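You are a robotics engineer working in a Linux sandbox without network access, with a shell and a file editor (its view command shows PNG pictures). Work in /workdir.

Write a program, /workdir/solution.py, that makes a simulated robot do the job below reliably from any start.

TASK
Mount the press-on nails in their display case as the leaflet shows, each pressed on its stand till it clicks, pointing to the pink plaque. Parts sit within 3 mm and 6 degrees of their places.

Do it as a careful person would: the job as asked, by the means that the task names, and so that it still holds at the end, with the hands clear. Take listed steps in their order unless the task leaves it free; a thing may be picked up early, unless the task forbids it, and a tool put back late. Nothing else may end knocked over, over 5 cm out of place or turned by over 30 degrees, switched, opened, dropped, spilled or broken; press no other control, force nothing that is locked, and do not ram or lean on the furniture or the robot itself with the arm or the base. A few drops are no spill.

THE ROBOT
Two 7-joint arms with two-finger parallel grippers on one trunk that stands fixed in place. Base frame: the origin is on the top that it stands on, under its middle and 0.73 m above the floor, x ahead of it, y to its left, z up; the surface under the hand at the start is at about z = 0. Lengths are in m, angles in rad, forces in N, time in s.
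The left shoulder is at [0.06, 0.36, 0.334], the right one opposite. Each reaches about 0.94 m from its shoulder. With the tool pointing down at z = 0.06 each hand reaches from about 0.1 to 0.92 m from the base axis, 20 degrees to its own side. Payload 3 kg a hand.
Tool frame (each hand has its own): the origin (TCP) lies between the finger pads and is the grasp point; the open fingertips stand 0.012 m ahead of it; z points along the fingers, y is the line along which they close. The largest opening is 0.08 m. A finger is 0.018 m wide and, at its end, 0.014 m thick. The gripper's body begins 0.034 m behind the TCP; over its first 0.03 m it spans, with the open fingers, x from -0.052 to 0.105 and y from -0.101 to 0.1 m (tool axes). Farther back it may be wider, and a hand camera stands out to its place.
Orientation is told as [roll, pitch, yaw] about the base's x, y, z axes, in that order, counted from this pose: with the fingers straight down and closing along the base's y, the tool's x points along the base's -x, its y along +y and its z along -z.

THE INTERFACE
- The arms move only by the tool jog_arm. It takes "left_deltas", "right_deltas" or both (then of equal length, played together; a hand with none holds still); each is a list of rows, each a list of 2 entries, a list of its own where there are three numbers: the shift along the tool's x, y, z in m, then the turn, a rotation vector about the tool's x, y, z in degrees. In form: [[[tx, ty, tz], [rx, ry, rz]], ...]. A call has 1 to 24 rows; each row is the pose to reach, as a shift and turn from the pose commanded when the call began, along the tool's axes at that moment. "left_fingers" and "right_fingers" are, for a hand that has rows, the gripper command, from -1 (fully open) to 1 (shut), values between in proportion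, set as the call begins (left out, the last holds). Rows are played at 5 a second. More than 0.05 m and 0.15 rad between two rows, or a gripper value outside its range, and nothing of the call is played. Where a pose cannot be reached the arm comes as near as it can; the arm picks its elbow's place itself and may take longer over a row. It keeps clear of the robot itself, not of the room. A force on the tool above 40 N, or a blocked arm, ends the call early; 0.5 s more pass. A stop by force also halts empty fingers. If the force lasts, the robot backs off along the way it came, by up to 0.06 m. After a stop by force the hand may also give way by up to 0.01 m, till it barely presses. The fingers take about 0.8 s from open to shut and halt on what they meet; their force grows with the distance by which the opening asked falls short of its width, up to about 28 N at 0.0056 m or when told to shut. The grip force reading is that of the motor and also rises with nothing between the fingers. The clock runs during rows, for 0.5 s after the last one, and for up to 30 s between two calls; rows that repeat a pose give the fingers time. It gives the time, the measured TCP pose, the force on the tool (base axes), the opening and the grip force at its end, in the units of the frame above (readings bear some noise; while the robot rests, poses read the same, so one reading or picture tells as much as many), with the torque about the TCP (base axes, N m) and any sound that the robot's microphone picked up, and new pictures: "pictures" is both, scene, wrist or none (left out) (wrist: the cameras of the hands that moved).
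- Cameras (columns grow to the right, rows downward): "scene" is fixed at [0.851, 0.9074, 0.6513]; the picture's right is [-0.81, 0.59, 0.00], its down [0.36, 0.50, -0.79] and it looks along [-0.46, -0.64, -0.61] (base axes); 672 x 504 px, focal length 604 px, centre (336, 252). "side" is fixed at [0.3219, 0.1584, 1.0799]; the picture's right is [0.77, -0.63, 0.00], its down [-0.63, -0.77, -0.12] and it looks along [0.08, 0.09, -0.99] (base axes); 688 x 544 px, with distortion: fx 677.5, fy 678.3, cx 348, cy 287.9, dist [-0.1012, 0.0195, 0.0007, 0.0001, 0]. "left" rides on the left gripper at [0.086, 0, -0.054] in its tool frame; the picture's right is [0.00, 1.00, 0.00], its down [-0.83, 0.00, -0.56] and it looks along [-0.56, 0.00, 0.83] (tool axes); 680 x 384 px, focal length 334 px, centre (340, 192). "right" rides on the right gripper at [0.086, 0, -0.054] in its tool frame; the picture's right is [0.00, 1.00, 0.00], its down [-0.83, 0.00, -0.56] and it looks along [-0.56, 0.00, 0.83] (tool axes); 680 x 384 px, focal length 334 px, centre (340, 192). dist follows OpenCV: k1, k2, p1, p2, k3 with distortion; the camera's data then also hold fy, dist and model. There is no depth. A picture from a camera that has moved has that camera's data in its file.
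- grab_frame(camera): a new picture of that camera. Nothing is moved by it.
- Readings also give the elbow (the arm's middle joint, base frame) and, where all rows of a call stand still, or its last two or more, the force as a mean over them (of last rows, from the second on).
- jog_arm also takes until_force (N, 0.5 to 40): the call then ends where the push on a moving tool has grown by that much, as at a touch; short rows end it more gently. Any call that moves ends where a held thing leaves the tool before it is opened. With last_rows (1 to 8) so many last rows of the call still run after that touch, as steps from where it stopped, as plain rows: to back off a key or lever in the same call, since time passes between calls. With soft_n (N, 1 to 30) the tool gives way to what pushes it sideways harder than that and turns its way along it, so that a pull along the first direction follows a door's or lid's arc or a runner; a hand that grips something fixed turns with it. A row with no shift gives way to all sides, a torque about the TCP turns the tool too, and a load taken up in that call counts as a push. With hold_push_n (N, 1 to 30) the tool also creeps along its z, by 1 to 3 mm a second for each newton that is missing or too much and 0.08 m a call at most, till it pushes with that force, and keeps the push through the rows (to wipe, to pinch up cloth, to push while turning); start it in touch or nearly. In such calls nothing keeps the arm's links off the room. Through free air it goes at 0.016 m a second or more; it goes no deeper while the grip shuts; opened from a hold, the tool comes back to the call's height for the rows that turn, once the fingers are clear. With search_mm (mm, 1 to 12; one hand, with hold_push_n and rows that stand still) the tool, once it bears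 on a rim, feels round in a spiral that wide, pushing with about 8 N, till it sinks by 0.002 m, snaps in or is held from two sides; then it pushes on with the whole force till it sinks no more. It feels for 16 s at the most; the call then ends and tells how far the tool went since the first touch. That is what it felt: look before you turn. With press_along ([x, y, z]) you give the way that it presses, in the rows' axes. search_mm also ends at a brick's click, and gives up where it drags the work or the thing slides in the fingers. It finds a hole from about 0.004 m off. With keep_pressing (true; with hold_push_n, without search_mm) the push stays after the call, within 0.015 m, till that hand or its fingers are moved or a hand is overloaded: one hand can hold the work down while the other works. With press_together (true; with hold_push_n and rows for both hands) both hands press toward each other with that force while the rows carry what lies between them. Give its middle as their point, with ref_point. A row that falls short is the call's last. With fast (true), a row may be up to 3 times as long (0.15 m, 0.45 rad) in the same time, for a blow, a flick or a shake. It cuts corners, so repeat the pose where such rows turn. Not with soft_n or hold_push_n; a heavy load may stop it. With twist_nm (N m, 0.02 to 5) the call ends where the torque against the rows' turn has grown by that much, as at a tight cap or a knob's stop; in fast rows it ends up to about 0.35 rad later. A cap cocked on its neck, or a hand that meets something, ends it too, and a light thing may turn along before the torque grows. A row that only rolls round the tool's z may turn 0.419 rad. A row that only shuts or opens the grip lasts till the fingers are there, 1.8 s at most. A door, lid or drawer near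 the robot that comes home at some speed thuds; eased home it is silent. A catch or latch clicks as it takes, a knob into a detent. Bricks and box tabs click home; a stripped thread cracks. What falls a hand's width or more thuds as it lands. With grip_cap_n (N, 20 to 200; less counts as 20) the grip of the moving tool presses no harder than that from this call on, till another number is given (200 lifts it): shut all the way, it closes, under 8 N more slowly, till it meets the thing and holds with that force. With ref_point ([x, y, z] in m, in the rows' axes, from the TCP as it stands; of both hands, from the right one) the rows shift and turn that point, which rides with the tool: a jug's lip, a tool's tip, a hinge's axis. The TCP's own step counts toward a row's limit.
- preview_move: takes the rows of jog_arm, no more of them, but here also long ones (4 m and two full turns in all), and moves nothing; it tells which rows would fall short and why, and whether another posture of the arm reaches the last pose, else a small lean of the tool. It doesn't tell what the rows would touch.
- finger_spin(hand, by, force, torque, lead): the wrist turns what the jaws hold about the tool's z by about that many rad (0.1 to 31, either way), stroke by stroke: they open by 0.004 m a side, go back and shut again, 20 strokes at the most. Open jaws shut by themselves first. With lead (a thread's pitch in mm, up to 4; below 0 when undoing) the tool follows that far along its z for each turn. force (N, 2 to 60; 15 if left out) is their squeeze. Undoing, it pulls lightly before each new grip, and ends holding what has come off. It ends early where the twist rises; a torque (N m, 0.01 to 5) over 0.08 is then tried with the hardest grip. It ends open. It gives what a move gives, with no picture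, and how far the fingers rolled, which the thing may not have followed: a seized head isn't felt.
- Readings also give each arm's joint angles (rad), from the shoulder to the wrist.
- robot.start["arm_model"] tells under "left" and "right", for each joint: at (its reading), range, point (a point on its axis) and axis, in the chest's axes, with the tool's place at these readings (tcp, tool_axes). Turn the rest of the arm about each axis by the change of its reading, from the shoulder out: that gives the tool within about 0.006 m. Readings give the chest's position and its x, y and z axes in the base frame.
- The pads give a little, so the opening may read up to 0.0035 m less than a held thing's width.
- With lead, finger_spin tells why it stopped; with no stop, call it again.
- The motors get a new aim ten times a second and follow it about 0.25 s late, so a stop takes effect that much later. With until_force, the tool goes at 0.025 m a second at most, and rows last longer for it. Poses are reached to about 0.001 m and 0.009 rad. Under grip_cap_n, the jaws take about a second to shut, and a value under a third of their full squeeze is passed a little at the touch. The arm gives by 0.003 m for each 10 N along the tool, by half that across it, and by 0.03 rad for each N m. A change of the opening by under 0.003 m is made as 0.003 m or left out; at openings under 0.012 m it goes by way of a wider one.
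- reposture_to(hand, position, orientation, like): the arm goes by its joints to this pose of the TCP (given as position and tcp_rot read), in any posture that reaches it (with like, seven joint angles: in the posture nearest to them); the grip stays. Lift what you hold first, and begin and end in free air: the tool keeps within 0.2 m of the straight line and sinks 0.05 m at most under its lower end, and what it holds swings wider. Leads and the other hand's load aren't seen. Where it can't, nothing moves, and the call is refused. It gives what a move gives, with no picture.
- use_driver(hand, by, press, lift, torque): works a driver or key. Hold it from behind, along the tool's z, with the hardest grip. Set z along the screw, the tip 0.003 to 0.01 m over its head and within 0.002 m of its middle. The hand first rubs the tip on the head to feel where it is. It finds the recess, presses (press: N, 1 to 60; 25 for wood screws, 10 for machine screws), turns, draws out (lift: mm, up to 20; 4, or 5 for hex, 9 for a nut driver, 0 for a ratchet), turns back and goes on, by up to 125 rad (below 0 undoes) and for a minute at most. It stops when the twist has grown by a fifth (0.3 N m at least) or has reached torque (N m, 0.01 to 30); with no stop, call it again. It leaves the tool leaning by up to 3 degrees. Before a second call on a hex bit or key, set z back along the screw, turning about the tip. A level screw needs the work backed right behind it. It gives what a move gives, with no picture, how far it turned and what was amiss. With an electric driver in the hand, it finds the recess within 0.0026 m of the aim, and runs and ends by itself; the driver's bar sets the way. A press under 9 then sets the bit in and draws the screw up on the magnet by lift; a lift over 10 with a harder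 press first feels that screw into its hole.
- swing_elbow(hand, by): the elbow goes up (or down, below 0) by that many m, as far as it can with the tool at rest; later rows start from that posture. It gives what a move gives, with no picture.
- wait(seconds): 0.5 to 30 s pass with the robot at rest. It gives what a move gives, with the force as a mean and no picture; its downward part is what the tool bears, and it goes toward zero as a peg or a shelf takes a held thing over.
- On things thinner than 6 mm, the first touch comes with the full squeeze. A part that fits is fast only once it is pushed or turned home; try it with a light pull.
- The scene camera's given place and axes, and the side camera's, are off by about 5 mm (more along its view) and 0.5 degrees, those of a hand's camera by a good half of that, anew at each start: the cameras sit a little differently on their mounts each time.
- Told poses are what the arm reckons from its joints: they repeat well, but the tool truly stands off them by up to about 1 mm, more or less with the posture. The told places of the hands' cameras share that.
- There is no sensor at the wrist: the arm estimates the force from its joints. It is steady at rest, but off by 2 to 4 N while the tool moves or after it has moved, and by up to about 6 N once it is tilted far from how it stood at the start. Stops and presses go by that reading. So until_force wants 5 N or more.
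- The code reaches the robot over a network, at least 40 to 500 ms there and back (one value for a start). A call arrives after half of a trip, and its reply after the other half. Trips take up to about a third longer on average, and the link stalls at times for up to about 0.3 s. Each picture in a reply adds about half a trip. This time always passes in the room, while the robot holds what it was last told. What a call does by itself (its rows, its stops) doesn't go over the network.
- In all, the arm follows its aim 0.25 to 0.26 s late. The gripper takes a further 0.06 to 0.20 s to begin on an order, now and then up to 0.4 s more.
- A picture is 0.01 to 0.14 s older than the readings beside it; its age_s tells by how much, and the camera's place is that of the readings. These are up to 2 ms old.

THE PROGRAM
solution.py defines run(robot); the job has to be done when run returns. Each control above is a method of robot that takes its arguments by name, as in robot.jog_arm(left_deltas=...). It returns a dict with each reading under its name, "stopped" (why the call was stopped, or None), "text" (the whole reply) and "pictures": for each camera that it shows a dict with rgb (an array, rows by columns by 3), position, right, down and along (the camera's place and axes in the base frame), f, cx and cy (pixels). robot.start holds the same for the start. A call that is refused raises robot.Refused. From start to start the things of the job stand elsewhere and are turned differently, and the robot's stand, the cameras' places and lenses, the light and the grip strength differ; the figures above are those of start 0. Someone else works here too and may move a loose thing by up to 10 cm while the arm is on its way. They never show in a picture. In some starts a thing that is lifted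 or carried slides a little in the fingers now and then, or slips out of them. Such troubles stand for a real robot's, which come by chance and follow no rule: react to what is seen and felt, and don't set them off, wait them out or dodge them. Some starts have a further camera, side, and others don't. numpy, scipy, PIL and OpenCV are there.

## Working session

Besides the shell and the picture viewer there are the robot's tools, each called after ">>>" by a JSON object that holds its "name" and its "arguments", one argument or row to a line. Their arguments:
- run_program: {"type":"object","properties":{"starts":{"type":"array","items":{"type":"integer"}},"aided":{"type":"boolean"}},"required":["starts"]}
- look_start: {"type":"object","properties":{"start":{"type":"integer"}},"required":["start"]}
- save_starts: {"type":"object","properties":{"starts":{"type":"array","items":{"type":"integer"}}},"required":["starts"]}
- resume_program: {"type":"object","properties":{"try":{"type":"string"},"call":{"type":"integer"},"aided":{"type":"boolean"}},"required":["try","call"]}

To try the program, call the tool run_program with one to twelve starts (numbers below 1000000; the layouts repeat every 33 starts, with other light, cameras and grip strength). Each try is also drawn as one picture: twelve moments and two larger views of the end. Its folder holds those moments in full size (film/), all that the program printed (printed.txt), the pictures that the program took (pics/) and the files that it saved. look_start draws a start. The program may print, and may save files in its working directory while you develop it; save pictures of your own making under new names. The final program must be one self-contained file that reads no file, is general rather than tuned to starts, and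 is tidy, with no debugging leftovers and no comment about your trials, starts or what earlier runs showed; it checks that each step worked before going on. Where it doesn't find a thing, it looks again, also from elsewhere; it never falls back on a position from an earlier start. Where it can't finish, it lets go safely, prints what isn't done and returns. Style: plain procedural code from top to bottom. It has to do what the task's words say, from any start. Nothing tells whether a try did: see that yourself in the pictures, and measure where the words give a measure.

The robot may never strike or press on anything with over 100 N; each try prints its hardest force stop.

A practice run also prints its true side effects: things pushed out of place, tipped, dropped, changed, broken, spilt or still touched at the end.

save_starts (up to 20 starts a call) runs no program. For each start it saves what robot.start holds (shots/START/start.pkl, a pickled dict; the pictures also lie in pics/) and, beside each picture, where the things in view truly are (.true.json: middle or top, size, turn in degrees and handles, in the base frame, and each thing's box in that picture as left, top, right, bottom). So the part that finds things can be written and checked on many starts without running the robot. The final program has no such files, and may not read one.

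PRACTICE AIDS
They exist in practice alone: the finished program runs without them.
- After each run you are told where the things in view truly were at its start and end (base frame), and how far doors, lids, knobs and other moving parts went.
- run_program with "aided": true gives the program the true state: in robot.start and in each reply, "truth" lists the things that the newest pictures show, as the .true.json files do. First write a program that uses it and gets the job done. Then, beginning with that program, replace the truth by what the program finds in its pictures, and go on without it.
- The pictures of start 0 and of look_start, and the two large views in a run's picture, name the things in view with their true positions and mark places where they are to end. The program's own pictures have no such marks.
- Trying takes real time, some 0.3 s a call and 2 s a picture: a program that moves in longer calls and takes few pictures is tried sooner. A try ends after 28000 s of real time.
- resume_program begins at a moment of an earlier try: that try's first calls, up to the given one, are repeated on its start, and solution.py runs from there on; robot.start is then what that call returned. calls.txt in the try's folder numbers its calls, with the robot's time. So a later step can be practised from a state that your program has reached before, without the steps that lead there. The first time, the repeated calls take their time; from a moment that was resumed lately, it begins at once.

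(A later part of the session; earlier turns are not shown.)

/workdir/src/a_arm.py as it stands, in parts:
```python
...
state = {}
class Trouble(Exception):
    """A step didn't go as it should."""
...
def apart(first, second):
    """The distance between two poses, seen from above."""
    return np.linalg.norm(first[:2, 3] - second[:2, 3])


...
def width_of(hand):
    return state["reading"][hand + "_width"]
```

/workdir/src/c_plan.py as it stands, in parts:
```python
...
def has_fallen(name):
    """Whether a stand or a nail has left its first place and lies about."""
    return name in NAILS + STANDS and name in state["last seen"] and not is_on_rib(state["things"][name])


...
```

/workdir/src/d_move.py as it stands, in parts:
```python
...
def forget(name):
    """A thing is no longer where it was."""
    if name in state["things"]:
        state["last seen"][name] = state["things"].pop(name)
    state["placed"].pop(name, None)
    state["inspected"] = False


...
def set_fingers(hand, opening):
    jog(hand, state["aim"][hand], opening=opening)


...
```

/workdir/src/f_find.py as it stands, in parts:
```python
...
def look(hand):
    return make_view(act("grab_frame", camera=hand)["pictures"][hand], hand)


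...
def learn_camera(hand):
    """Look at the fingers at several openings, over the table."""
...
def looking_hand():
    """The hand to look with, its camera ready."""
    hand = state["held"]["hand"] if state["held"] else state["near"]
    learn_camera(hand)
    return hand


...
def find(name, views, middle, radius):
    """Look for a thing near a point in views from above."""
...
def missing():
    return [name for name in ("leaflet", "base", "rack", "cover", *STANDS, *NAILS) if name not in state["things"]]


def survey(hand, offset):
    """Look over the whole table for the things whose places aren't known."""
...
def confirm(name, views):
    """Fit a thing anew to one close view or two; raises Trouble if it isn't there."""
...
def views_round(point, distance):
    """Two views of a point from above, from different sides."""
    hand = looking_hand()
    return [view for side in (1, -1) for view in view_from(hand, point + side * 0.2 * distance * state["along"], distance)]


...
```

```bash
cd /workdir; cat src/f_find.py; cat dev/dbg.py
```

```text
# ---------------------------------------------------------------- finding things

def look(hand):
    return make_view(act("grab_frame", camera=hand)["pictures"][hand], hand)


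def view_from(hand, target, distance, leans=(0.59, 0.4, 0.2), yaws=np.arange(0, 6.2, math.pi / 6)):
    """Look at a point from the handiest posture; gives a list with that view, or an empty one."""
    held = state["held"]
    planes, options = solids(without(state["things"], held and held["name"])), []
    for yaw in yaws:
        for rank, lean in enumerate(leans):
            tool = at(*target, yaw, lean) @ DOWNWARD @ at(*-placed(CAMERA, (0, 0, distance)))
            if ball_gap([tool], carried_balls(hand), planes) > 0.02:
                options += [(cost + 0.4 * rank + 0.15 * np.linalg.norm(joints - joints_of(hand)), joints)
                            for joints, cost in zip(*usable_postures(hand, tool, planes))]
    if not options:
        return []
    travel(hand, min(options, key=lambda option: option[0])[1])
    return [look(hand)]


def learn_camera(hand):
    """Look at the fingers at several openings, over the table."""
    for along in (0.65, 0.4, 0.15):
        if hand in state["calibrated"] or state["held"]:
            return
        views = view_from(hand, room_point(along * (1 if hand == state["near"] else 0.6), 0.05), 0.44)
        for opening in (0.012, 0.03):
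            set_fingers(hand, opening)
            views.append(look(hand))
        state["mount"][hand] = CAMERA
        if calibrate(hand, views) > 0.4:
            state["calibrated"].add(hand)
        set_fingers(hand, 0.08)


def looking_hand():
    """The hand to look with, its camera ready."""
    hand = state["held"]["hand"] if state["held"] else state["near"]
    learn_camera(hand)
    return hand


def looks_of(name):
    """A thing's shape as it shows close up: the cover's rim, a stand down to its hole, the base with what is in it."""
    if name == "cover":
        return COVER_RIM
    if name in STANDS and name in state["placed"]:
        return [part("gold", rings((0.011, 0.0075)))] + shape_of(name)[1:]
    if name != "base":
        return shape_of(name)
    inside = without(state["placed"], "cover")
    holes = [hole for index, hole in enumerate(shape_of(name)[3:]) if stand_in(index) is None]
    return shape_of(name)[:3] + holes + [part(tint, placed(place, points)) for other, place in inside.items()
                                         for tint, points, _ in looks_of(other)]


def stand_in(index):
    """The stand that is seated in a hole."""
    return next((name for name, place in state["placed"].items() if name in STANDS and apart(place, seat(index)) < 0.01), None)


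def note(name, pose):
    """Take down where a thing is; what is set in the base goes with it."""
    state["things"][name] = pose
    if name == "base":
        state["things"].update({other: pose @ place for other, place in state["placed"].items()})


def play_of(name, pose, shift):
    """How far a resting thing may be from where it is thought to be, as shifts and turns in its own axes."""
    if name in STANDS:
        return [shift, shift, 0.0005, 0, 0, 0] if is_upright(pose) else [0.001, shift, shift, 40 * shift, 0.05, 0]
    if name in NAILS:
        tilt = 0.005 if is_on_rib(pose) else 0.03
        return [shift, shift, 0.0005, tilt, tilt, 30 * shift]
    return [shift, shift, 0.0005, 0.002, 0.002, 5 * shift]


def rivals(name, pose):
    """The poses for which this one is easily taken."""
    if name in NAILS and not is_on_rib(pose):
        return turned(pose, 2) + turned(pose @ at(pitch=math.pi), 2)
    return turned(pose, 2 if name in ("leaflet", *NAILS) else 1)


def guesses(name, views, middle, radius):
    """The likely poses of a thing near a point, in all the ways in which it may rest."""
    things, fell = state["things"], name in state["last seen"]
    shape = shape_of(name) if name == "cover" else looks_of(name)
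    rests = [at(z=ON_RIB if name in NAILS else 0)]
    if name in NAILS and fell:
        rests += [at(z=0.003), at(z=0.071)]
    if name in STANDS and fell:
        rests += [LYING, at(z=0.016) @ LYING]
    found = [(score, pose, rest) for rest in rests for pose, score in search(views, shape, rest, middle, radius, 1 + 2 * fell)]
    log("guesses", name, ["%.2f" % entry[0] for entry in found])
    ground = solids({other: things[other] for other in ("leaflet", "base", "rack", "cover") if other in things})
    poses = []
    for score, pose, rest in found:
        if score > max(0.18, 0.7 * max(entry[0] for entry in found)):
            if name in NAILS and not fell or is_on_rib(pose):
                poses.append(pose)
            if fell and name in NAILS + STANDS:
                floor = floor_under(placed(pose, (0, 0, 0.015 * (name in STANDS))) + (0, 0, 0.04), ground)
                poses.append(at(z=floor + (0.003 if name in NAILS else 0 if is_upright(pose) else LYING[2, 3]) - pose[2, 3]) @ pose)
            elif name not in NAILS:
                poses += turned(pose, 2 if name == "base" else 1)
    return poses


def uncluttered(name, views):
    """The views without the things that could be taken for this one or that hide it."""
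    others = ["leaflet"] + (["base"] if name == "cover" else [*STANDS] if name in STANDS else [])
    others += [other for other in NAILS + STANDS if is_held(other)]
    views = hiding(views, *(other for other in others if other != name))
    for view, rib in itertools.product(views, free_ribs(state["things"]) if name == "white" else ()):
        blank_out(view, placed(rib, RIB))
    return views


def is_face_up(name, views, pose):
    """Only a nail's top side has a pattern on it."""
    middle = [[x * width_across(name) * np.interp(y, (-0.012, -0.004), (0.05, 0.25)), y, 0.002]
              for y in np.linspace(-0.012, 0.01, 23) for x in np.linspace(-1, 1, 7)]
    tint = shape_of(name)[0][0]
    return all(np.percentile(sample(view["tints"][tint], project(view, placed(pose, middle))[None]), 8) < 0.25 for view in views)


def mistakes(name, pose):
    """How often a thing was thought to be at this place and wasn't."""
    return min(2, sum(other == name and apart(pose, place) < 0.012 for other, place in state["mistaken"]))


def best_fit(name, views, shape, poses, shift, reaches):
    """Fit a thing from several poses and their rivals; gives the best agreement and its pose."""
    fits = [fit(views, shape, guess, play_of(name, guess, shift), reaches) for pose in poses for guess in rivals(name, pose)]
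    log("fits", name, ["%.2f" % agreement(views, shape, pose) for pose in fits])
    fits = sorted(((agreement(views, shape, pose) - 0.1 * mistakes(name, pose), pose) for pose in fits), key=lambda entry: -entry[0])
    if not fits:
        return 0, None
    share, best = fits[0]
    if name in NAILS and not is_on_rib(best):
        face_up = is_face_up(name, views, best)
        best = next((pose for _, pose in fits if (pose[2, 2] > 0) == face_up and apart(pose, best) < 0.01), best)
    return share, best


def find(name, views, middle, radius):
    """Look for a thing near a point in views from above."""
    views = uncluttered(name, views)
    if name in STANDS and name not in state["last seen"]:
        views = hiding(views, "rack")
    least = 0.08 if name == "cover" else 0.2
    if name == "white" and name in state["last seen"]:
        views, least = hiding(views, "base"), 0.35
    shift, reaches = (0.03, (60, 40, 40, 25, 25, 12, 8, 5, 3)) if name == "leaflet" else (0.006, (12, 8, 5, 3, 3))
    shape = shape_of(name) if name == "cover" else looks_of(name)
    share, pose = best_fit(name, views, shape, guesses(name, views, middle, radius), shift, reaches)
    if share > least:
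        note(name, pose)
        before = state["last seen"].get(name, pose)
        state["home"][name] = pose @ inverse(before) @ state["home"].get(name, before)
        log("found", name, error=(name, pose))


def missing():
    return [name for name in ("leaflet", "base", "rack", "cover", *STANDS, *NAILS) if name not in state["things"]]


def survey(hand, offset):
    """Look over the whole table for the things whose places aren't known."""
    things, views = state["things"], []
    for along, inward in ((0.68, -0.07), (0.68, 0.18), (0.4, 0.18), (0.12, 0.18), (0.12, -0.07), (0.4, -0.07)):
        views += view_from(hand, room_point(along + offset[0], inward + offset[1]), 0.44)
    if "leaflet" not in things:
        facing = math.atan2(state["inward"][1], state["inward"][0]) + np.array([0, -0.3, 0.3])
        views += view_from(hand, room_point(0.45 + offset[0], 0.42, 0.1), 0.5, (0, -0.2, 0.2), facing)
    for name in missing():
        if name == "leaflet":
            find(name, views, room_point(0.45, 0.45), 0.25)
        elif name not in NAILS or name in state["last seen"]:
            find(name, views, room_point(0.42, 0.08), 0.56)
        elif "rack" in things:
            find(name, views, things["rack"][:3, 3], 0.09)


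def find_missing():
    """Look for what isn't known: round the place where it was last seen, then everywhere and from other sides."""
    for name in missing():
        if name in state["last seen"] and name not in state["things"]:
            middle = state["last seen"][name][:3, 3] * (1, 1, 0)
            views = views_round(middle, 0.3)
            if views:
                find(name, views, middle, 0.2)
    for offset in ((0, 0), (0.1, -0.07), (-0.1, 0.05)):
        if missing():
            survey(looking_hand(), offset)
    if missing():
        raise Trouble("can't find the " + ", ".join(missing()))


def confirm(name, views):
    """Fit a thing anew to one close view or two; raises Trouble if it isn't there."""
    views, guess, shape = uncluttered(name, views), state["things"][name], looks_of(name)
    shift, reaches = 0.004 / len(views), (20, 12, 8, 5, 3, 3, 2, 2, 2)[2 * len(views) - 2:]
    share, pose = best_fit(name, views, shape, [guess], shift, reaches)
    if name == "base" and len(views) == 1:
        rival_share, rival = best_fit(name, views, shape, [guess @ at(PITCH), guess @ at(-PITCH)], shift, reaches)
        pose = rival if rival_share > share + 0.12 else pose
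    share = agreement(views[-1:], shape[2:] if name == "cover" and len(views) > 1 else shape, pose)
    log("confirm", name, "agreement %.2f" % share, "moved", between(guess, pose), error=(name, pose))
    if share < (0.15 if is_held("cover") or "cover" in state["placed"] or has_fallen(name) else 0.28):
        if name in NAILS and is_on_rib(guess):
            forget("rack")
        if has_fallen(name):
            state["mistaken"].append((name, guess))
        forget(name)
        raise Trouble(f"the {name} isn't where it was")
    note(name, pose)
    return pose


def sits_askew(name, view, guess, level_share):
    """Whether the held nail fits the picture far better when it is tilted."""
    for pitch, roll in ((0, 0), (0.3, 0), (-0.3, 0), (0, 0.3), (0, -0.3)):
        pose = fit([view], shape_of(name), guess @ at(pitch=pitch, roll=roll), [0.0003, 0.001, 0.001, 0.15, 0.15, 0.05],
                   (10, 6, 4, 3, 2, 2, 2))
        if (agreement([view], shape_of(name), pose) > max(level_share + 0.14, 0.45)
                and np.linalg.norm(between(guess, pose)[3:5]) > 0.15):
            return True
    return False


def check_hold(view):
    """See how the held thing sits between the fingers, where it may have slid or swung."""
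    held = state["held"]
    name, guess = held["name"], view["tool"] @ inverse(held["as taken"])
    play = ([0.0003, 0.0002, 0.003, 0.005, 0.005, 0] if name in STANDS else
            [0.0003, 0.0008, 0.002, 0.02, 0.01, 0.05] if name in NAILS else [0.003, 0.0003, 0.003, 0.002, 0.05, 0.005])
    fits = [fit([view], looks_of(name), at(z=-sunk) @ guess, play, (10, 6, 4, 3, 2, 2, 2)) for sunk in (0, 0.005)]
    shares = [agreement([view], looks_of(name), pose) for pose in fits]
    pose = fits[int(shares[1] > shares[0] + 0.03)]
    log("in hand", name, "agreement %.2f %.2f" % tuple(shares), "moved", between(guess, pose), error=(name, pose))
    if name in NAILS and state["askew"].count(name) < 2 and sits_askew(name, view, guess, max(shares)):
        state["askew"].append(name)
        held["tries"] = 0
        raise Trouble(f"the {name} nail sits askew in the fingers")
    if max(shares) > 0.25:
        held["hold"] = inverse(pose) @ view["tool"]
        state["things"][name] = pose
    elif name == "cover":
        raise Trouble("the cover has shifted in the fingers")


def views_round(point, distance):
    """Two views of a point from above, from different sides."""
    hand = looking_hand()
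    return [view for side in (1, -1) for view in view_from(hand, point + side * 0.2 * distance * state["along"], distance)]


def views_across(point, distance):
    """Slanting views of a point over the base from its front and its back, in which the nails stand out against the table."""
    hand, yaw = looking_hand(), yaw_of(state["things"]["base"])
    views = [view for side in (1, -1) for view in
             view_from(hand, point, distance, (-0.2, 0, 0.2), yaw + side * math.pi / 2 + np.array([0, 0.4, -0.4, 0.8, -0.8]))]
    return views or views_round(point, distance)


def is_in_place(name, views):
    """Whether the pictures show a part where it was set."""
    expected = state["things"][name]
    pose = fit(views, looks_of(name), expected, [0.003, 0.003, 0.0003, 0.005, 0.005, 0.1 * (name not in STANDS)], (10, 6, 4, 3, 2, 2))
    share, off = agreement(views, looks_of(name), pose), between(expected, pose)
    log("placed", name, "agreement %.2f" % share, off, error=(name, expected))
    return share > 0.22 and np.linalg.norm(off[:2]) < 0.003 and abs(off[5]) < 0.1


def check_placed(name, views):
    """Make sure that a part sits in its place; in case of doubt, look again from close by."""
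    if views and is_in_place(name, views):
        return
    views = (views_across if name in NAILS else views_round)(state["things"][name][:3, 3], 0.2)
    confirm("base", views)
    if not is_in_place(name, views):
        forget(name)
        raise Trouble(f"the {name} isn't in its place")


def inspect_base():
    """Make sure that everything that was set in the base is still there."""
    views = views_round(placed(state["things"]["base"], (0, 0, 0.03)), 0.26)
    confirm("base", views)
    for index, nail in enumerate(NAILS):
        if stand_in(index):
            check_placed(nail if nail in state["placed"] else stand_in(index), views)
    state["inspected"] = True


# ---- development only
import pickle, time, traceback
TRUE={'nail display base':'base','clear cover':'cover','leaflet':'leaflet','nail drying block':'rack'}
def short(t): return TRUE.get(t['name']) or (t['name'].split()[0] if 'tip' in t['name'] else 'stand' if t['name']=='nail stand' else t['name'])
class Logged:
    def __init__(s,r): s.r=r; s.start=r.start; s.Refused=r.Refused; s.n=0; s.pic=0; s.f=open('log.txt','w'); s.truth=r.start.get('truth') or []; s.views=[]
    def __getattr__(s,name):
        def f(**kw):
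            s.n+=1
            a={k:((len(v),np.round(v[-1],4).tolist()) if k.endswith('deltas') else np.round(v,3).tolist() if isinstance(v,(list,float)) else v) for k,v in kw.items() if k not in('hand','orientation')}
            try: r=getattr(s.r,name)(**kw)
            except s.Refused as e:
                print(s.n,name,a,'REFUSED',e,file=s.f,flush=True); raise
            h='left' if 'left' in str(kw) else 'right'
            extra=[l for l in r['text'].split('\n') if not l.startswith(('left_','left e','left j','right_','right e','right j','chest','time','stops so'))]
            if name=='grab_frame':
                s.pic+=1; print(s.n,'picture',s.pic,h,file=s.f,flush=True)
                if 'truth' in r: s.truth=r['truth']+[t for t in s.truth if t['name'] not in [u['name'] for u in r['truth']]]
                s.views.append(dict(n=s.n,hand=h,reading={k:v for k,v in state['reading'].items() if k not in('pictures','text','truth')},truth=r.get('truth'),**{k:pickle.loads(pickle.dumps(state[k])) for k in state if k not in ('robot','reading','rng')}))
                pickle.dump(s.views,open('views.pkl','wb'))
            else: print(s.n,name,h[0],a,'->',r.get('time'),r.get(h+'_position'),r.get(h+'_tcp_rot'),'F',r.get(h+'_wrist_force'),'w',r.get(h+'_width'),r.get(h+'_joint angles'),[e[:200] for e in extra],file=s.f,flush=True)
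            return r
        return f
def fmt(a): return '[%.1f %.1f %.1f mm %.1f %.1f %.1f deg]'%(*a[:3]*1000,*np.degrees(a[3:])) if isinstance(a,np.ndarray) and a.shape==(6,) else np.round(a,4) if isinstance(a,(float,np.ndarray)) else a
def log(*a,error=None):
    a=[fmt(x) for x in a]
    if error and getattr(state['robot'],'truth',None):
        name,pose=error; pts=placed(pose,points_of(name)); c=pose[:3,3] if name in NAILS else placed(pose,(points_of(name).min(0)+points_of(name).max(0))/2)
        ts=[t for t in state['robot'].truth if short(t)==name.split()[0]]
        if ts:
            t=min(ts,key=lambda t:np.linalg.norm(c-t['centre'])); d=1000*(c-t['centre'])
            a.append('| err %.1f %.1f %.1f yaw %.0f tilt %.0f true tilt %s'%(*d,0 if name in STANDS else math.degrees(wrap(yaw_of(pose)-math.radians(t['yaw']))),math.degrees(math.acos(min(pose[2,2],1))),t.get('tilt')))
    print('#',*a,file=state['robot'].f,flush=True)
_run=run
import builtins; _print=builtins.print
_said=[]
def print(*a,**k):
    if 'file' in k: _print(*a,**k)
    elif str(a[0]).startswith(('Not done','calls','Trace','@')) and _said.count(a)<2: _said.append(a); _print(*a,**k)
def run(robot):
    t=time.time(); c=time.process_time(); r=Logged(robot)
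    try: _run(r)
    except Exception: print(traceback.format_exc()[-700:]); print(traceback.format_exc(),file=r.f,flush=True)
    print('calls',r.n,'pics',r.pic,'real %.0f cpu %.0f'%(time.time()-t,time.process_time()-c))
```

```bash
cd /workdir; python3 - <<'E'
import re
p='src/f_find.py'; s=open(p).read()
old=s[s.index('def find_missing():'):s.index('def confirm(')]
new='''def find_nearby(name):
    """Look for a thing round the place where it was last seen."""
    middle = state["last seen"][name][:3, 3] * (1, 1, 0)
    views = views_round(middle, 0.3)
    if views:
        find(name, views, middle, 0.2)


def find_missing():
    """Look for what isn't known, at last everywhere and from other sides; a small thing that has strayed gets a second look."""
    things, lost = state["things"], [name for name in missing() if name in state["last seen"]]
    for name in lost:
        find_nearby(name)
    for offset in ((0, 0), (0.1, -0.07), (-0.1, 0.05)):
        if missing():
            survey(looking_hand(), offset)
    for name in lost:
        if name in things and has_fallen(name) and apart(things[name], state["last seen"][name]) > 0.06:
            forget(name)
            find_nearby(name)
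            if name not in things:
                state["mistaken"].append((name, state["last seen"][name]))
    if missing():
        raise Trouble("can't find the " + ", ".join(missing()))


'''
s=s.replace(old,new)
s=s.replace('''    learn_camera(hand)
    return hand
''','''    learn_camera(hand)
    if not state["held"] and width_of(hand) < 0.07:
        set_fingers(hand, 0.08)
    return hand
''')
open(p,'w').write(s)
E
cat dev/build.py; python3 dev/build.py dbg; python3 -c "import solution"; cat dev/lg.sh
```

```text
# no arguments: the final program (log lines removed); "dbg ...": with logging
import sys,glob,re
text=''.join(open(p).read() for p in sorted(glob.glob('/workdir/src/*.py')))
if 'dbg' not in sys.argv: text=''.join(l for l in text.splitlines(True) if not re.match(r'\s*log\(',l))
open('/workdir/solution.py','w').write(text+''.join(open('/workdir/dev/%s.py'%a).read() for a in sys.argv[1:]))
#!/bin/bash
# lg.sh run pattern before after [max] : compact log excerpt
grep -E -B${3:-0} -A${4:-0} -m${5:-99} "$2" runs/$1/log.txt | sed -E "s/'(left|right)_//g; s/jog_arm/jog/; s/reposture_to/rep/; s/; the commanded pose is now the measured one//; s/, /,/g; s/'like': \[[^]]*\]//; s/ w ([0-9.]+) \[[^]]*\]/ w \1/; s/'deltas': //; s/deltas': //" | cut -c1-${W:-260}
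```

>>> {"name": "run_program", "arguments": {
  "starts": [1,2,3,4,5,6,7,8,9,10,14,15],
  "aided": true
}}

```text
start 1: the program ran to its end; ended at 1044 s after 627 calls; force stops 0; side effects: none; picture: runs/038_start1/film.png
truly, at the start (base frame, m): nail display base middle [0.343, 0.293, 0.011], turned -135.0 degrees; nail stand middle [0.569, 0.359, 0.023], turned 43.0 degrees; nail stand middle [0.592, 0.489, 0.023], turned -49.0 degrees; nail stand middle [0.454, 0.512, 0.023], turned -73.0 degrees; nail stand middle [0.436, 0.111, 0.023], turned -7.0 degrees; nail stand middle [0.32, 0.375, 0.023], turned 130.0 degrees; clear cover middle [0.403, 0.217, 0.034], turned 45.0 degrees; red nail tip middle [0.302, 0.08, 0.03], turned -124.0 degrees; blue nail tip middle [0.192, 0.08, 0.03], turned -124.0 degrees; white nail tip middle [0.241, 0.144, 0.03], turned 56.0 degrees; purple nail tip middle [0.28, 0.042, 0.03], turned 56.0 degrees; green nail tip middle [0.215, 0.113, 0.031], turned -124.0 degrees; leaflet middle [0.594, -0.018, 0.133], turned -136.0 degrees; nail drying block middle [0.258, 0.084, 0.016], turned -124.0 degrees
truly, at the end (base frame, m): nail display base middle [0.343, 0.294, 0.011], turned -135.0 degrees; nail stand middle [0.396, 0.347, 0.037], turned 44.0 degrees; nail stand middle [0.289, 0.239, 0.037], turned 131.0 degrees; nail stand middle [0.316, 0.266, 0.037], turned 107.0 degrees; nail stand middle [0.369, 0.32, 0.037], turned 69.0 degrees; nail stand middle [0.343, 0.293, 0.037], turned 39.0 degrees; clear cover middle [0.343, 0.294, 0.048], turned -135.0 degrees; red nail tip middle [0.395, 0.349, 0.058], turned -134.0 degrees; blue nail tip middle [0.368, 0.321, 0.058], turned -134.0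 degrees; white nail tip middle [0.342, 0.294, 0.058], turned -134.0 degrees; purple nail tip middle [0.315, 0.268, 0.058], turned -136.0 degrees; green nail tip middle [0.288, 0.24, 0.058], turned -133.0 degrees; nail polish bottle middle [0.265, -0.4, 0.037], turned -149.0 degrees; nail polish bottle middle [0.209, -0.506, 0.037], turned -128.0 degrees; nail drying block middle [0.258, 0.084, 0.016], turned -124.0 degrees
Not done: cover
calls 627 pics 210 real 1246 cpu 139

start 2: the program ran to its end; ended at 720 s after 361 calls; force stops 0; side effects: none; picture: runs/038_start2/film.png
truly, at the start (base frame, m): nail display base middle [0.22, -0.239, 0.011], turned 171.0 degrees; nail stand middle [0.025, -0.202, 0.023], turned -105.0 degrees; nail stand middle [0.246, -0.047, 0.023], turned -117.0 degrees; nail stand middle [0.323, -0.148, 0.023], turned 166.0 degrees; nail stand middle [0.097, -0.132, 0.023], turned -11.0 degrees; nail stand middle [0.218, 0.028, 0.023], turned -59.0 degrees; clear cover middle [0.387, -0.061, 0.034], turned -64.0 degrees; red nail tip middle [0.393, -0.338, 0.03], turned -45.0 degrees; blue nail tip middle [0.373, -0.446, 0.03], turned -45.0 degrees; white nail tip middle [0.319, -0.387, 0.03], turned 135.0 degrees; purple nail tip middle [0.426, -0.367, 0.03], turned 135.0 degrees; green nail tip middle [0.345, -0.418, 0.031], turned -45.0 degrees; leaflet middle [0.566, 0.097, 0.133], turned -50.0 degrees; nail drying block middle [0.381, -0.381, 0.016], turned -45.0 degrees
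truly, at the end (base frame, m): nail display base middle [0.219, -0.198, 0.011], turned 146.0 degrees; nail stand middle [0.156, -0.156, 0.037], turned 117.0 degrees; nail stand middle [0.296, -0.114, 0.023], turned 27.0 degrees; nail stand middle [0.283, -0.24, 0.037], turned 57.0 degrees; nail stand middle [0.188, -0.178, 0.037], turned 136.0 degrees; nail stand middle [0.22, -0.198, 0.037], turned -123.0 degrees; clear cover middle [0.385, -0.062, 0.034], turned -64.0 degrees; red nail tip middle [0.284, -0.238, 0.058], turned 146.0 degrees; blue nail tip middle [0.27, -0.138, 0.003], turned -169.0 degrees; white nail tip middle [0.367, -0.411, 0.03], turned 159.0 degrees; purple nail tip middle [0.457, -0.349, 0.03], turned 159.0 degrees; green nail tip middle [0.403, -0.429, 0.031], turned -21.0 degrees; nail polish bottle middle [0.3, 0.484, 0.037], turned -41.0 degrees; leaflet middle [0.566, 0.097, 0.133], turned -50.0 degrees; nail drying block middle [0.421, -0.381, 0.016], turned -21.0 degrees; nail polish bottle middle [0.194, 0.541, 0.037], turned -37.0 degrees
Not done: blue nail, white nail, purple nail, green nail, cover
calls 361 pics 85 real 1012 cpu 72

start 3: the program ran to its end; ended at 1066 s after 528 calls; force stops 1, the hardest at 40 N; side effects: none; picture: runs/038_start3/film.png
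truly, at the start (base frame, m): nail display base middle [0.263, 0.443, 0.011], turned 43.0 degrees; nail stand middle [0.625, 0.204, 0.023], turned 169.0 degrees; nail stand middle [0.48, 0.279, 0.023], turned 24.0 degrees; nail stand middle [0.586, 0.389, 0.023], turned -71.0 degrees; nail stand middle [0.537, 0.266, 0.023], turned -172.0 degrees; nail stand middle [0.42, -0.014, 0.023], turned 147.0 degrees; clear cover middle [0.265, 0.145, 0.034], turned 146.0 degrees; red nail tip middle [0.265, -0.063, 0.03], turned -151.0 degrees; blue nail tip middle [0.167, -0.014, 0.03], turned -151.0 degrees; white nail tip middle [0.239, 0.021, 0.03], turned 29.0 degrees; purple nail tip middle [0.228, -0.087, 0.03], turned 29.0 degrees; green nail tip middle [0.202, 0.005, 0.031], turned -151.0 degrees; leaflet middle [0.649, 0.005, 0.133], turned -136.0 degrees
truly, at the end (base frame, m): nail display base middle [0.298, 0.445, 0.011], turned 65.0 degrees; nail stand middle [0.313, 0.479, 0.037], turned 145.0 degrees; nail stand middle [0.266, 0.376, 0.037], turned 104.0 degrees; nail stand middle [0.298, 0.445, 0.037], turned -65.0 degrees; nail stand middle [0.281, 0.41, 0.037], turned 147.0 degrees; nail stand middle [0.329, 0.514, 0.037], turned 18.0 degrees; clear cover middle [0.298, 0.445, 0.048], turned -114.0 degrees; red nail tip middle [0.267, 0.375, 0.058], turned 65.0 degrees; blue nail tip middle [0.283, 0.409, 0.058], turned 66.0 degrees; white nail tip middle [0.299, 0.444, 0.058], turned 65.0 degrees; purple nail tip middle [0.315, 0.478, 0.058], turned 66.0 degrees; green nail tip middle [0.33, 0.513, 0.058], turned 66.0 degrees; nail polish bottle middle [0.23, -0.506, 0.037], turned -149.0 degrees; nail drying block middle [0.227, -0.04, 0.016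], turned -151.0 degrees; nail polish bottle middle [0.173, -0.612, 0.037], turned -128.0 degrees
calls 528 pics 105 real 1373 cpu 107

start 4: the program ran to its end; ended at 1137 s after 560 calls; force stops 1, the hardest at 40 N; side effects: nail blue is still touched; picture: runs/038_start4/film.png
truly, at the start (base frame, m): nail display base middle [0.256, 0.371, 0.011], turned -159.0 degrees; nail stand middle [0.59, 0.503, 0.023], turned 64.0 degrees; nail stand middle [0.448, 0.463, 0.023], turned 168.0 degrees; nail stand middle [0.397, 0.274, 0.023], turned -176.0 degrees; nail stand middle [0.374, 0.538, 0.023], turned 99.0 degrees; nail stand middle [0.466, 0.353, 0.023], turned -157.0 degrees; clear cover middle [0.538, 0.247, 0.034], turned 25.0 degrees; red nail tip middle [0.141, 0.185, 0.03], turned -103.0 degrees; blue nail tip middle [0.04, 0.145, 0.03], turned -103.0 degrees; white nail tip middle [0.061, 0.222, 0.03], turned 77.0 degrees; purple nail tip middle [0.135, 0.141, 0.03], turned 77.0 degrees; green nail tip middle [0.049, 0.184, 0.031], turned -103.0 degrees; leaflet middle [0.696, 0.098, 0.133], turned -139.0 degrees
truly, at the end (base frame, m): nail display base middle [0.279, 0.346, 0.011], turned -138.0 degrees; nail stand middle [0.223, 0.295, 0.037], turned 153.0 degrees; nail stand middle [0.335, 0.396, 0.037], turned -135.0 degrees; nail stand middle [0.307, 0.371, 0.037], turned -105.0 degrees; nail stand middle [0.251, 0.32, 0.037], turned 64.0 degrees; nail stand middle [0.279, 0.347, 0.037], turned 97.0 degrees; clear cover middle [0.524, 0.284, 0.034], turned 85.0 degrees; red nail tip middle [0.334, 0.397, 0.058], turned -139.0 degrees; blue nail tip middle [0.327, -0.324, 0.321], turned -138.0 degrees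; white nail tip middle [0.08, 0.181, 0.03], turned 91.0 degrees; purple nail tip middle [0.171, 0.12, 0.03], turned 91.0 degrees; green nail tip middle [0.077, 0.141, 0.031], turned -89.0 degrees; nail polish bottle middle [0.265, -0.4, 0.037], turned -149.0 degrees; nail polish bottle middle [0.209, -0.506, 0.037], turned -128.0 degrees; nail drying block middle [0.129, 0.142, 0.016], turned -89.0 degrees
Not done: blue nail, white nail, purple nail, green nail, cover
calls 560 pics 138 real 1394 cpu 171

start 5: the program ran to its end; ended at 549 s after 335 calls; force stops 0; side effects: nail red is still touched; picture: runs/038_start5/film.png
truly, at the start (base frame, m): nail display base middle [0.29, 0.327, 0.011], turned 79.0 degrees; nail stand middle [0.479, 0.4, 0.023], turned -66.0 degrees; nail stand middle [0.556, 0.316, 0.023], turned -55.0 degrees; nail stand middle [0.51, 0.464, 0.023], turned -155.0 degrees; nail stand middle [0.63, 0.248, 0.023], turned 124.0 degrees; nail stand middle [0.626, 0.382, 0.023], turned -57.0 degrees; clear cover middle [0.47, 0.208, 0.034], turned 179.0 degrees; red nail tip middle [0.195, 0.055, 0.03], turned -155.0 degrees; blue nail tip middle [0.101, 0.11, 0.03], turned -155.0 degrees; white nail tip middle [0.175, 0.141, 0.03], turned 25.0 degrees; purple nail tip middle [0.157, 0.033, 0.03], turned 25.0 degrees; green nail tip middle [0.137, 0.127, 0.031], turned -155.0 degrees; leaflet middle [0.655, -0.022, 0.133], turned -125.0 degrees
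truly, at the end (base frame, m): nail display base middle [0.318, 0.299, 0.011], turned 56.0 degrees; nail stand middle [0.275, 0.236, 0.037], turned -25.0 degrees; nail stand middle [0.296, 0.268, 0.037], turned 61.0 degrees; nail stand middle [0.318, 0.299, 0.037], turned -159.0 degrees; nail stand middle [0.361, 0.362, 0.037], turned 164.0 degrees; nail stand middle [0.339, 0.33, 0.037], turned 14.0 degrees; clear cover middle [0.47, 0.208, 0.034], turned 179.0 degrees; red nail tip middle [0.328, -0.322, 0.338], turned 133.0 degrees; blue nail tip middle [0.101, 0.11, 0.03], turned -155.0 degrees; white nail tip middle [0.175, 0.141, 0.03], turned 25.0 degrees; purple nail tip middle [0.157, 0.033, 0.03], turned 25.0 degrees; green nail tip middle [0.137, 0.127, 0.031], turned -155.0 degrees; nail polish bottle middle [0.265, -0.47, 0.037], turned -149.0 degrees; nail drying block middle [0.159, 0.08, 0.016], turned -155.0 degrees; nail polish bottle middle [0.209, -0.576, 0.037], turned -128.0 degrees
Not done: red nail, blue nail, white nail, purple nail, green nail, cover
calls 335 pics 122 real 842 cpu 95

start 6: the program ran to its end; ended at 774 s after 371 calls; force stops 0; side effects: none; picture: runs/038_start6/film.png
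truly, at the start (base frame, m): nail display base middle [0.305, 0.26, 0.011], turned 169.0 degrees; nail stand middle [0.61, 0.282, 0.023], turned 106.0 degrees; nail stand middle [0.541, 0.522, 0.023], turned 57.0 degrees; nail stand middle [0.511, 0.25, 0.023], turned -122.0 degrees; nail stand middle [0.55, 0.413, 0.023], turned 163.0 degrees; nail stand middle [0.468, 0.329, 0.023], turned -163.0 degrees; clear cover middle [0.442, 0.072, 0.034], turned 72.0 degrees; red nail tip middle [0.197, 0.075, 0.03], turned -152.0 degrees; blue nail tip middle [0.101, 0.126, 0.03], turned -152.0 degrees; white nail tip middle [0.173, 0.16, 0.03], turned 28.0 degrees; purple nail tip middle [0.16, 0.051, 0.03], turned 28.0 degrees; green nail tip middle [0.136, 0.144, 0.031], turned -152.0 degrees; leaflet middle [0.676, -0.018, 0.133], turned -130.0 degrees
truly, at the end (base frame, m): nail display base middle [0.326, 0.26, 0.011], turned 157.0 degrees; nail stand middle [0.291, 0.275, 0.037], turned -173.0 degrees; nail stand middle [0.255, 0.29, 0.037], turned 108.0 degrees; nail stand middle [0.396, 0.231, 0.037], turned -56.0 degrees; nail stand middle [0.326, 0.26, 0.037], turned -174.0 degrees; nail stand middle [0.36, 0.245, 0.037], turned -156.0 degrees; clear cover middle [0.325, 0.26, 0.048], turned 157.0 degrees; red nail tip middle [0.396, 0.232, 0.058], turned 157.0 degrees; blue nail tip middle [0.361, 0.246, 0.058], turned 157.0 degrees; white nail tip middle [0.327, 0.262, 0.058], turned 155.0 degrees; purple nail tip middle [0.292, 0.277, 0.058], turned 157.0 degrees; green nail tip middle [0.256, 0.292, 0.058], turned 157.0 degrees; nail drying block middle [0.199, 0.099, 0.016], turned -128.0 degrees
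calls 371 pics 82 real 985 cpu 92

start 7: the program ran to its end; ended at 913 s after 507 calls; force stops 0; side effects: none; picture: runs/038_start7/film.png
truly, at the start (base frame, m): nail display base middle [0.325, 0.171, 0.011], turned -135.0 degrees; nail stand middle [0.449, 0.081, 0.023], turned 114.0 degrees; nail stand middle [0.273, 0.378, 0.023], turned 35.0 degrees; nail stand middle [0.311, 0.024, 0.023], turned 9.0 degrees; nail stand middle [0.248, 0.221, 0.023], turned 1.0 degrees; nail stand middle [0.238, 0.325, 0.023], turned -152.0 degrees; clear cover middle [0.486, 0.208, 0.034], turned -137.0 degrees; red nail tip middle [0.223, -0.046, 0.03], turned -124.0 degrees; blue nail tip middle [0.114, -0.047, 0.03], turned -124.0 degrees; white nail tip middle [0.162, 0.017, 0.03], turned 56.0 degrees; purple nail tip middle [0.201, -0.085, 0.03], turned 56.0 degrees; green nail tip middle [0.136, -0.014, 0.031], turned -124.0 degrees; leaflet middle [0.627, -0.02, 0.133], turned -134.0 degrees
truly, at the end (base frame, m): nail display base middle [0.326, 0.171, 0.011], turned -135.0 degrees; nail stand middle [0.326, 0.171, 0.037], turned 38.0 degrees; nail stand middle [0.272, 0.117, 0.037], turned -54.0 degrees; nail stand middle [0.352, 0.198, 0.037], turned 10.0 degrees; nail stand middle [0.379, 0.225, 0.037], turned -178.0 degrees; nail stand middle [0.549, 0.195, 0.023], turned 175.0 degrees; clear cover middle [0.485, 0.21, 0.034], turned -136.0 degrees; red nail tip middle [0.378, 0.226, 0.058], turned -135.0 degrees; blue nail tip middle [0.351, 0.199, 0.058], turned -134.0 degrees; white nail tip middle [0.324, 0.172, 0.058], turned -135.0 degrees; purple nail tip middle [0.579, 0.225, 0.003], turned -151.0 degrees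; green nail tip middle [0.158, -0.064, 0.031], turned -100.0 degrees; leaflet middle [0.634, -0.025, 0.133], turned -133.0 degrees; nail polish bottle middle [0.909, 0.124, 0.037], turned -131.0 degrees
Not done: purple nail, green nail, cover
calls 507 pics 121 real 1250 cpu 73

start 8: the program ran to its end; ended at 1806 s after 977 calls; force stops 1, the hardest at 67 N; side effects: none; picture: runs/038_start8/film.png
truly, at the start (base frame, m): nail display base middle [0.36, -0.245, 0.011], turned 134.0 degrees; nail stand middle [0.182, -0.271, 0.023], turned -33.0 degrees; nail stand middle [0.114, -0.247, 0.023], turned 135.0 degrees; nail stand middle [0.34, -0.408, 0.023], turned -157.0 degrees; nail stand middle [0.274, -0.302, 0.023], turned 112.0 degrees; nail stand middle [0.438, -0.08, 0.023], turned -60.0 degrees; clear cover middle [0.427, -0.158, 0.034], turned -44.0 degrees; red nail tip middle [0.565, -0.339, 0.03], turned -36.0 degrees; blue nail tip middle [0.563, -0.449, 0.03], turned -36.0 degrees; white nail tip middle [0.5, -0.399, 0.03], turned 144.0 degrees; purple nail tip middle [0.603, -0.362, 0.03], turned 144.0 degrees; green nail tip middle [0.531, -0.425, 0.031], turned -36.0 degrees; leaflet middle [0.588, 0.096, 0.133], turned -42.0 degrees; nail drying block middle [0.561, -0.383, 0.016], turned -36.0 degrees
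truly, at the end (base frame, m): nail display base middle [0.366, -0.24, 0.011], turned 130.0 degrees; nail stand middle [0.342, -0.211, 0.037], turned -117.0 degrees; nail stand middle [0.303, -0.169, 0.028], turned -139.0 degrees; nail stand middle [0.366, -0.24, 0.037], turned -43.0 degrees; nail stand middle [0.39, -0.27, 0.037], turned -99.0 degrees; nail stand middle [0.415, -0.299, 0.037], turned -80.0 degrees; clear cover middle [0.298, 0.114, 0.034], turned 16.0 degrees; red nail tip middle [0.416, -0.297, 0.058], turned 129.0 degrees; blue nail tip middle [0.391, -0.269, 0.058], turned 131.0 degrees; white nail tip middle [0.367, -0.239, 0.058], turned 129.0 degrees; purple nail tip middle [0.238, -0.16, 0.003], turned -14.0 degrees; green nail tip middle [0.531, -0.426, 0.03], turned -36.0 degrees; nail drying block middle [0.561, -0.383, 0.016], turned -36.0 degrees; leaflet middle [0.604, 0.114, 0.133], turned -41.0 degrees
Not done: purple nail, green nail, cover
calls 977 pics 257 real 2077 cpu 302

start 9: the program ran to its end; ended at 1393 s after 788 calls; force stops 1, the hardest at 112 N; side effects: none; picture: runs/038_start9/film.png
truly, at the start (base frame, m): nail display base middle [0.325, -0.249, 0.011], turned -44.0 degrees; nail stand middle [0.233, -0.089, 0.023], turned 157.0 degrees; nail stand middle [0.079, -0.046, 0.023], turned -63.0 degrees; nail stand middle [0.293, -0.423, 0.023], turned -162.0 degrees; nail stand middle [0.384, -0.191, 0.023], turned 81.0 degrees; nail stand middle [0.352, -0.106, 0.023], turned 143.0 degrees; clear cover middle [0.153, -0.266, 0.034], turned -56.0 degrees; red nail tip middle [0.504, -0.326, 0.03], turned -43.0 degrees; blue nail tip middle [0.487, -0.434, 0.03], turned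 -43.0 degrees; white nail tip middle [0.431, -0.377, 0.03], turned 137.0 degrees; purple nail tip middle [0.538, -0.353, 0.03], turned 137.0 degrees; green nail tip middle [0.458, -0.407, 0.031], turned -43.0 degrees; leaflet middle [0.65, -0.076, 0.133], turned -44.0 degrees; nail drying block middle [0.494, -0.369, 0.016], turned -43.0 degrees; nail polish bottle middle [1.036, -0.301, 0.037], turned -59.0 degrees
truly, at the end (base frame, m): nail display base middle [0.326, -0.249, 0.011], turned -44.0 degrees; nail stand middle [0.326, -0.25, 0.037], turned -158.0 degrees; nail stand middle [0.38, -0.303, 0.037], turned -91.0 degrees; nail stand middle [0.353, -0.276, 0.037], turned -161.0 degrees; nail stand middle [0.272, -0.196, 0.037], turned 7.0 degrees; nail stand middle [0.298, -0.223, 0.037], turned -98.0 degrees; clear cover middle [0.326, -0.25, 0.048], turned -44.0 degrees; red nail tip middle [0.271, -0.198, 0.058], turned -44.0 degrees; blue nail tip middle [0.297, -0.224, 0.058], turned -45.0 degrees; white nail tip middle [0.325, -0.251, 0.058], turned -42.0 degrees; purple nail tip middle [0.352, -0.278, 0.058], turned -42.0 degrees; green nail tip middle [0.378, -0.304, 0.058], turned -45.0 degrees; nail drying block middle [0.494, -0.369, 0.016], turned -43.0 degrees; nail polish bottle middle [0.371, 0.414, 0.037], turned -41.0 degrees; nail polish bottle middle [0.265, 0.47, 0.037], turned -37.0 degrees; leaflet middle [0.65, -0.076, 0.133], turned -44.0 degrees
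Not done: cover
calls 788 pics 241 real 1569 cpu 215

start 10: the program ran to its end; ended at 517 s after 314 calls; force stops 0; side effects: none; picture: runs/038_start10/film.png
truly, at the start (base frame, m): nail display base middle [0.335, 0.227, 0.011], turned -142.0 degrees; nail stand middle [0.38, 0.43, 0.023], turned -101.0 degrees; nail stand middle [0.422, 0.347, 0.023], turned 30.0 degrees; nail stand middle [0.538, 0.453, 0.023], turned 38.0 degrees; nail stand middle [0.589, 0.326, 0.023], turned -153.0 degrees; nail stand middle [0.484, 0.084, 0.023], turned -94.0 degrees; clear cover middle [0.63, 0.277, 0.034], turned -132.0 degrees; red nail tip middle [0.301, -0.035, 0.03], turned -120.0 degrees; blue nail tip middle [0.192, -0.043, 0.03], turned -120.0 degrees; white nail tip middle [0.236, 0.024, 0.03], turned 60.0 degrees; purple nail tip middle [0.282, -0.075, 0.03], turned 60.0 degrees; green nail tip middle [0.212, -0.009, 0.031], turned -120.0 degrees; leaflet middle [0.591, -0.036, 0.133], turned -144.0 degrees
truly, at the end (base frame, m): nail display base middle [0.335, 0.227, 0.011], turned -143.0 degrees; nail stand middle [0.335, 0.227, 0.037], turned -109.0 degrees; nail stand middle [0.396, 0.273, 0.037], turned 53.0 degrees; nail stand middle [0.275, 0.181, 0.037], turned -90.0 degrees; nail stand middle [0.305, 0.204, 0.037], turned 4.0 degrees; nail stand middle [0.366, 0.25, 0.037], turned 155.0 degrees; clear cover middle [0.335, 0.227, 0.048], turned -142.0 degrees; red nail tip middle [0.395, 0.275, 0.058], turned -143.0 degrees; blue nail tip middle [0.365, 0.252, 0.058], turned -143.0 degrees; white nail tip middle [0.333, 0.228, 0.058], turned -141.0 degrees; purple nail tip middle [0.304, 0.206, 0.058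], turned -142.0 degrees; green nail tip middle [0.274, 0.182, 0.058], turned -142.0 degrees; nail polish bottle middle [0.265, -0.47, 0.037], turned -149.0 degrees; nail drying block middle [0.257, -0.035, 0.016], turned -120.0 degrees; leaflet middle [0.591, -0.036, 0.133], turned -144.0 degrees; nail polish bottle middle [0.209, -0.576, 0.037], turned -128.0 degrees
calls 314 pics 73 real 682 cpu 49

start 14: the program ran to its end; ended at 833 s after 523 calls; force stops 0; side effects: none; picture: runs/038_start14/film.png
truly, at the start (base frame, m): nail display base middle [0.343, 0.179, 0.011], turned 48.0 degrees; nail stand middle [0.513, 0.278, 0.023], turned -30.0 degrees; nail stand middle [0.381, 0.356, 0.023], turned 75.0 degrees; nail stand middle [0.443, 0.436, 0.023], turned 158.0 degrees; nail stand middle [0.312, 0.324, 0.023], turned -103.0 degrees; nail stand middle [0.501, 0.418, 0.023], turned -94.0 degrees; clear cover middle [0.53, 0.148, 0.034], turned 55.0 degrees; red nail tip middle [0.213, 0.029, 0.03], turned -139.0 degrees; blue nail tip middle [0.107, 0.057, 0.03], turned -139.0 degrees; white nail tip middle [0.17, 0.106, 0.03], turned 41.0 degrees; purple nail tip middle [0.182, -0.002, 0.03], turned 41.0 degrees; green nail tip middle [0.137, 0.083, 0.031], turned -139.0 degrees; leaflet middle [0.665, 0.055, 0.133], turned -135.0 degrees
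truly, at the end (base frame, m): nail display base middle [0.344, 0.179, 0.011], turned 48.0 degrees; nail stand middle [0.344, 0.179, 0.037], turned -177.0 degrees; nail stand middle [0.318, 0.151, 0.037], turned 137.0 degrees; nail stand middle [0.369, 0.208, 0.037], turned 83.0 degrees; nail stand middle [0.292, 0.123, 0.037], turned -55.0 degrees; nail stand middle [0.395, 0.235, 0.037], turned -2.0 degrees; clear cover middle [0.344, 0.179, 0.048], turned -132.0 degrees; red nail tip middle [0.294, 0.122, 0.058], turned 48.0 degrees; blue nail tip middle [0.319, 0.15, 0.058], turned 48.0 degrees; white nail tip middle [0.345, 0.178, 0.058], turned 47.0 degrees; purple nail tip middle [0.37, 0.206, 0.058], turned 48.0 degrees; green nail tip middle [0.396, 0.234, 0.058], turned 48.0 degrees; nail polish bottle middle [0.265, -0.47, 0.037], turned -149.0 degrees; nail drying block middle [0.212, 0.045, 0.016], turned -151.0 degrees; nail polish bottle middle [0.209, -0.576, 0.037], turned -128.0 degrees
Not done: cover
calls 523 pics 164 real 1080 cpu 122

start 15: the program ran to its end; ended at 1236 s after 648 calls; force stops 0; side effects: none; picture: runs/038_start15/film.png
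truly, at the start (base frame, m): nail display base middle [0.365, -0.272, 0.011], turned 24.0 degrees; nail stand middle [0.202, -0.326, 0.023], turned -154.0 degrees; nail stand middle [0.205, -0.083, 0.023], turned -158.0 degrees; nail stand middle [0.512, -0.201, 0.023], turned -75.0 degrees; nail stand middle [0.153, -0.167, 0.023], turned -20.0 degrees; nail stand middle [0.124, -0.237, 0.023], turned -74.0 degrees; clear cover middle [0.304, -0.118, 0.034], turned 56.0 degrees; red nail tip middle [0.575, -0.303, 0.03], turned -35.0 degrees; blue nail tip middle [0.574, -0.413, 0.03], turned -35.0 degrees; white nail tip middle [0.511, -0.364, 0.03], turned 145.0 degrees; purple nail tip middle [0.613, -0.326, 0.03], turned 145.0 degrees; green nail tip middle [0.542, -0.39, 0.031], turned -35.0 degrees; leaflet middle [0.579, 0.036, 0.133], turned -36.0 degrees; nail drying block middle [0.571, -0.347, 0.016], turned -35.0 degrees
truly, at the end (base frame, m): nail display base middle [0.365, -0.272, 0.011], turned 24.0 degrees; nail stand middle [0.435, -0.241, 0.037], turned -161.0 degrees; nail stand middle [0.366, -0.273, 0.037], turned -102.0 degrees; nail stand middle [0.331, -0.288, 0.037], turned -140.0 degrees; nail stand middle [0.296, -0.303, 0.037], turned -31.0 degrees; nail stand middle [0.4, -0.256, 0.037], turned -96.0 degrees; clear cover middle [0.365, -0.272, 0.048], turned 25.0 degrees; red nail tip middle [0.297, -0.305, 0.058], turned 24.0 degrees; blue nail tip middle [0.332, -0.289, 0.058], turned 25.0 degrees; white nail tip middle [0.367, -0.274, 0.058], turned 24.0 degrees; purple nail tip middle [0.401, -0.258, 0.058], turned 23.0 degrees; green nail tip middle [0.436, -0.243, 0.058], turned 24.0 degrees; nail drying block middle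 [0.571, -0.347, 0.016], turned -35.0 degrees; nail polish bottle middle [0.265, 0.47, 0.037], turned -37.0 degrees; leaflet middle [0.579, 0.036, 0.133], turned -36.0 degrees; skin lotion bottle middle [0.208, 0.576, 0.07], turned -59.0 degrees
calls 648 pics 146 real 1403 cpu 153
```

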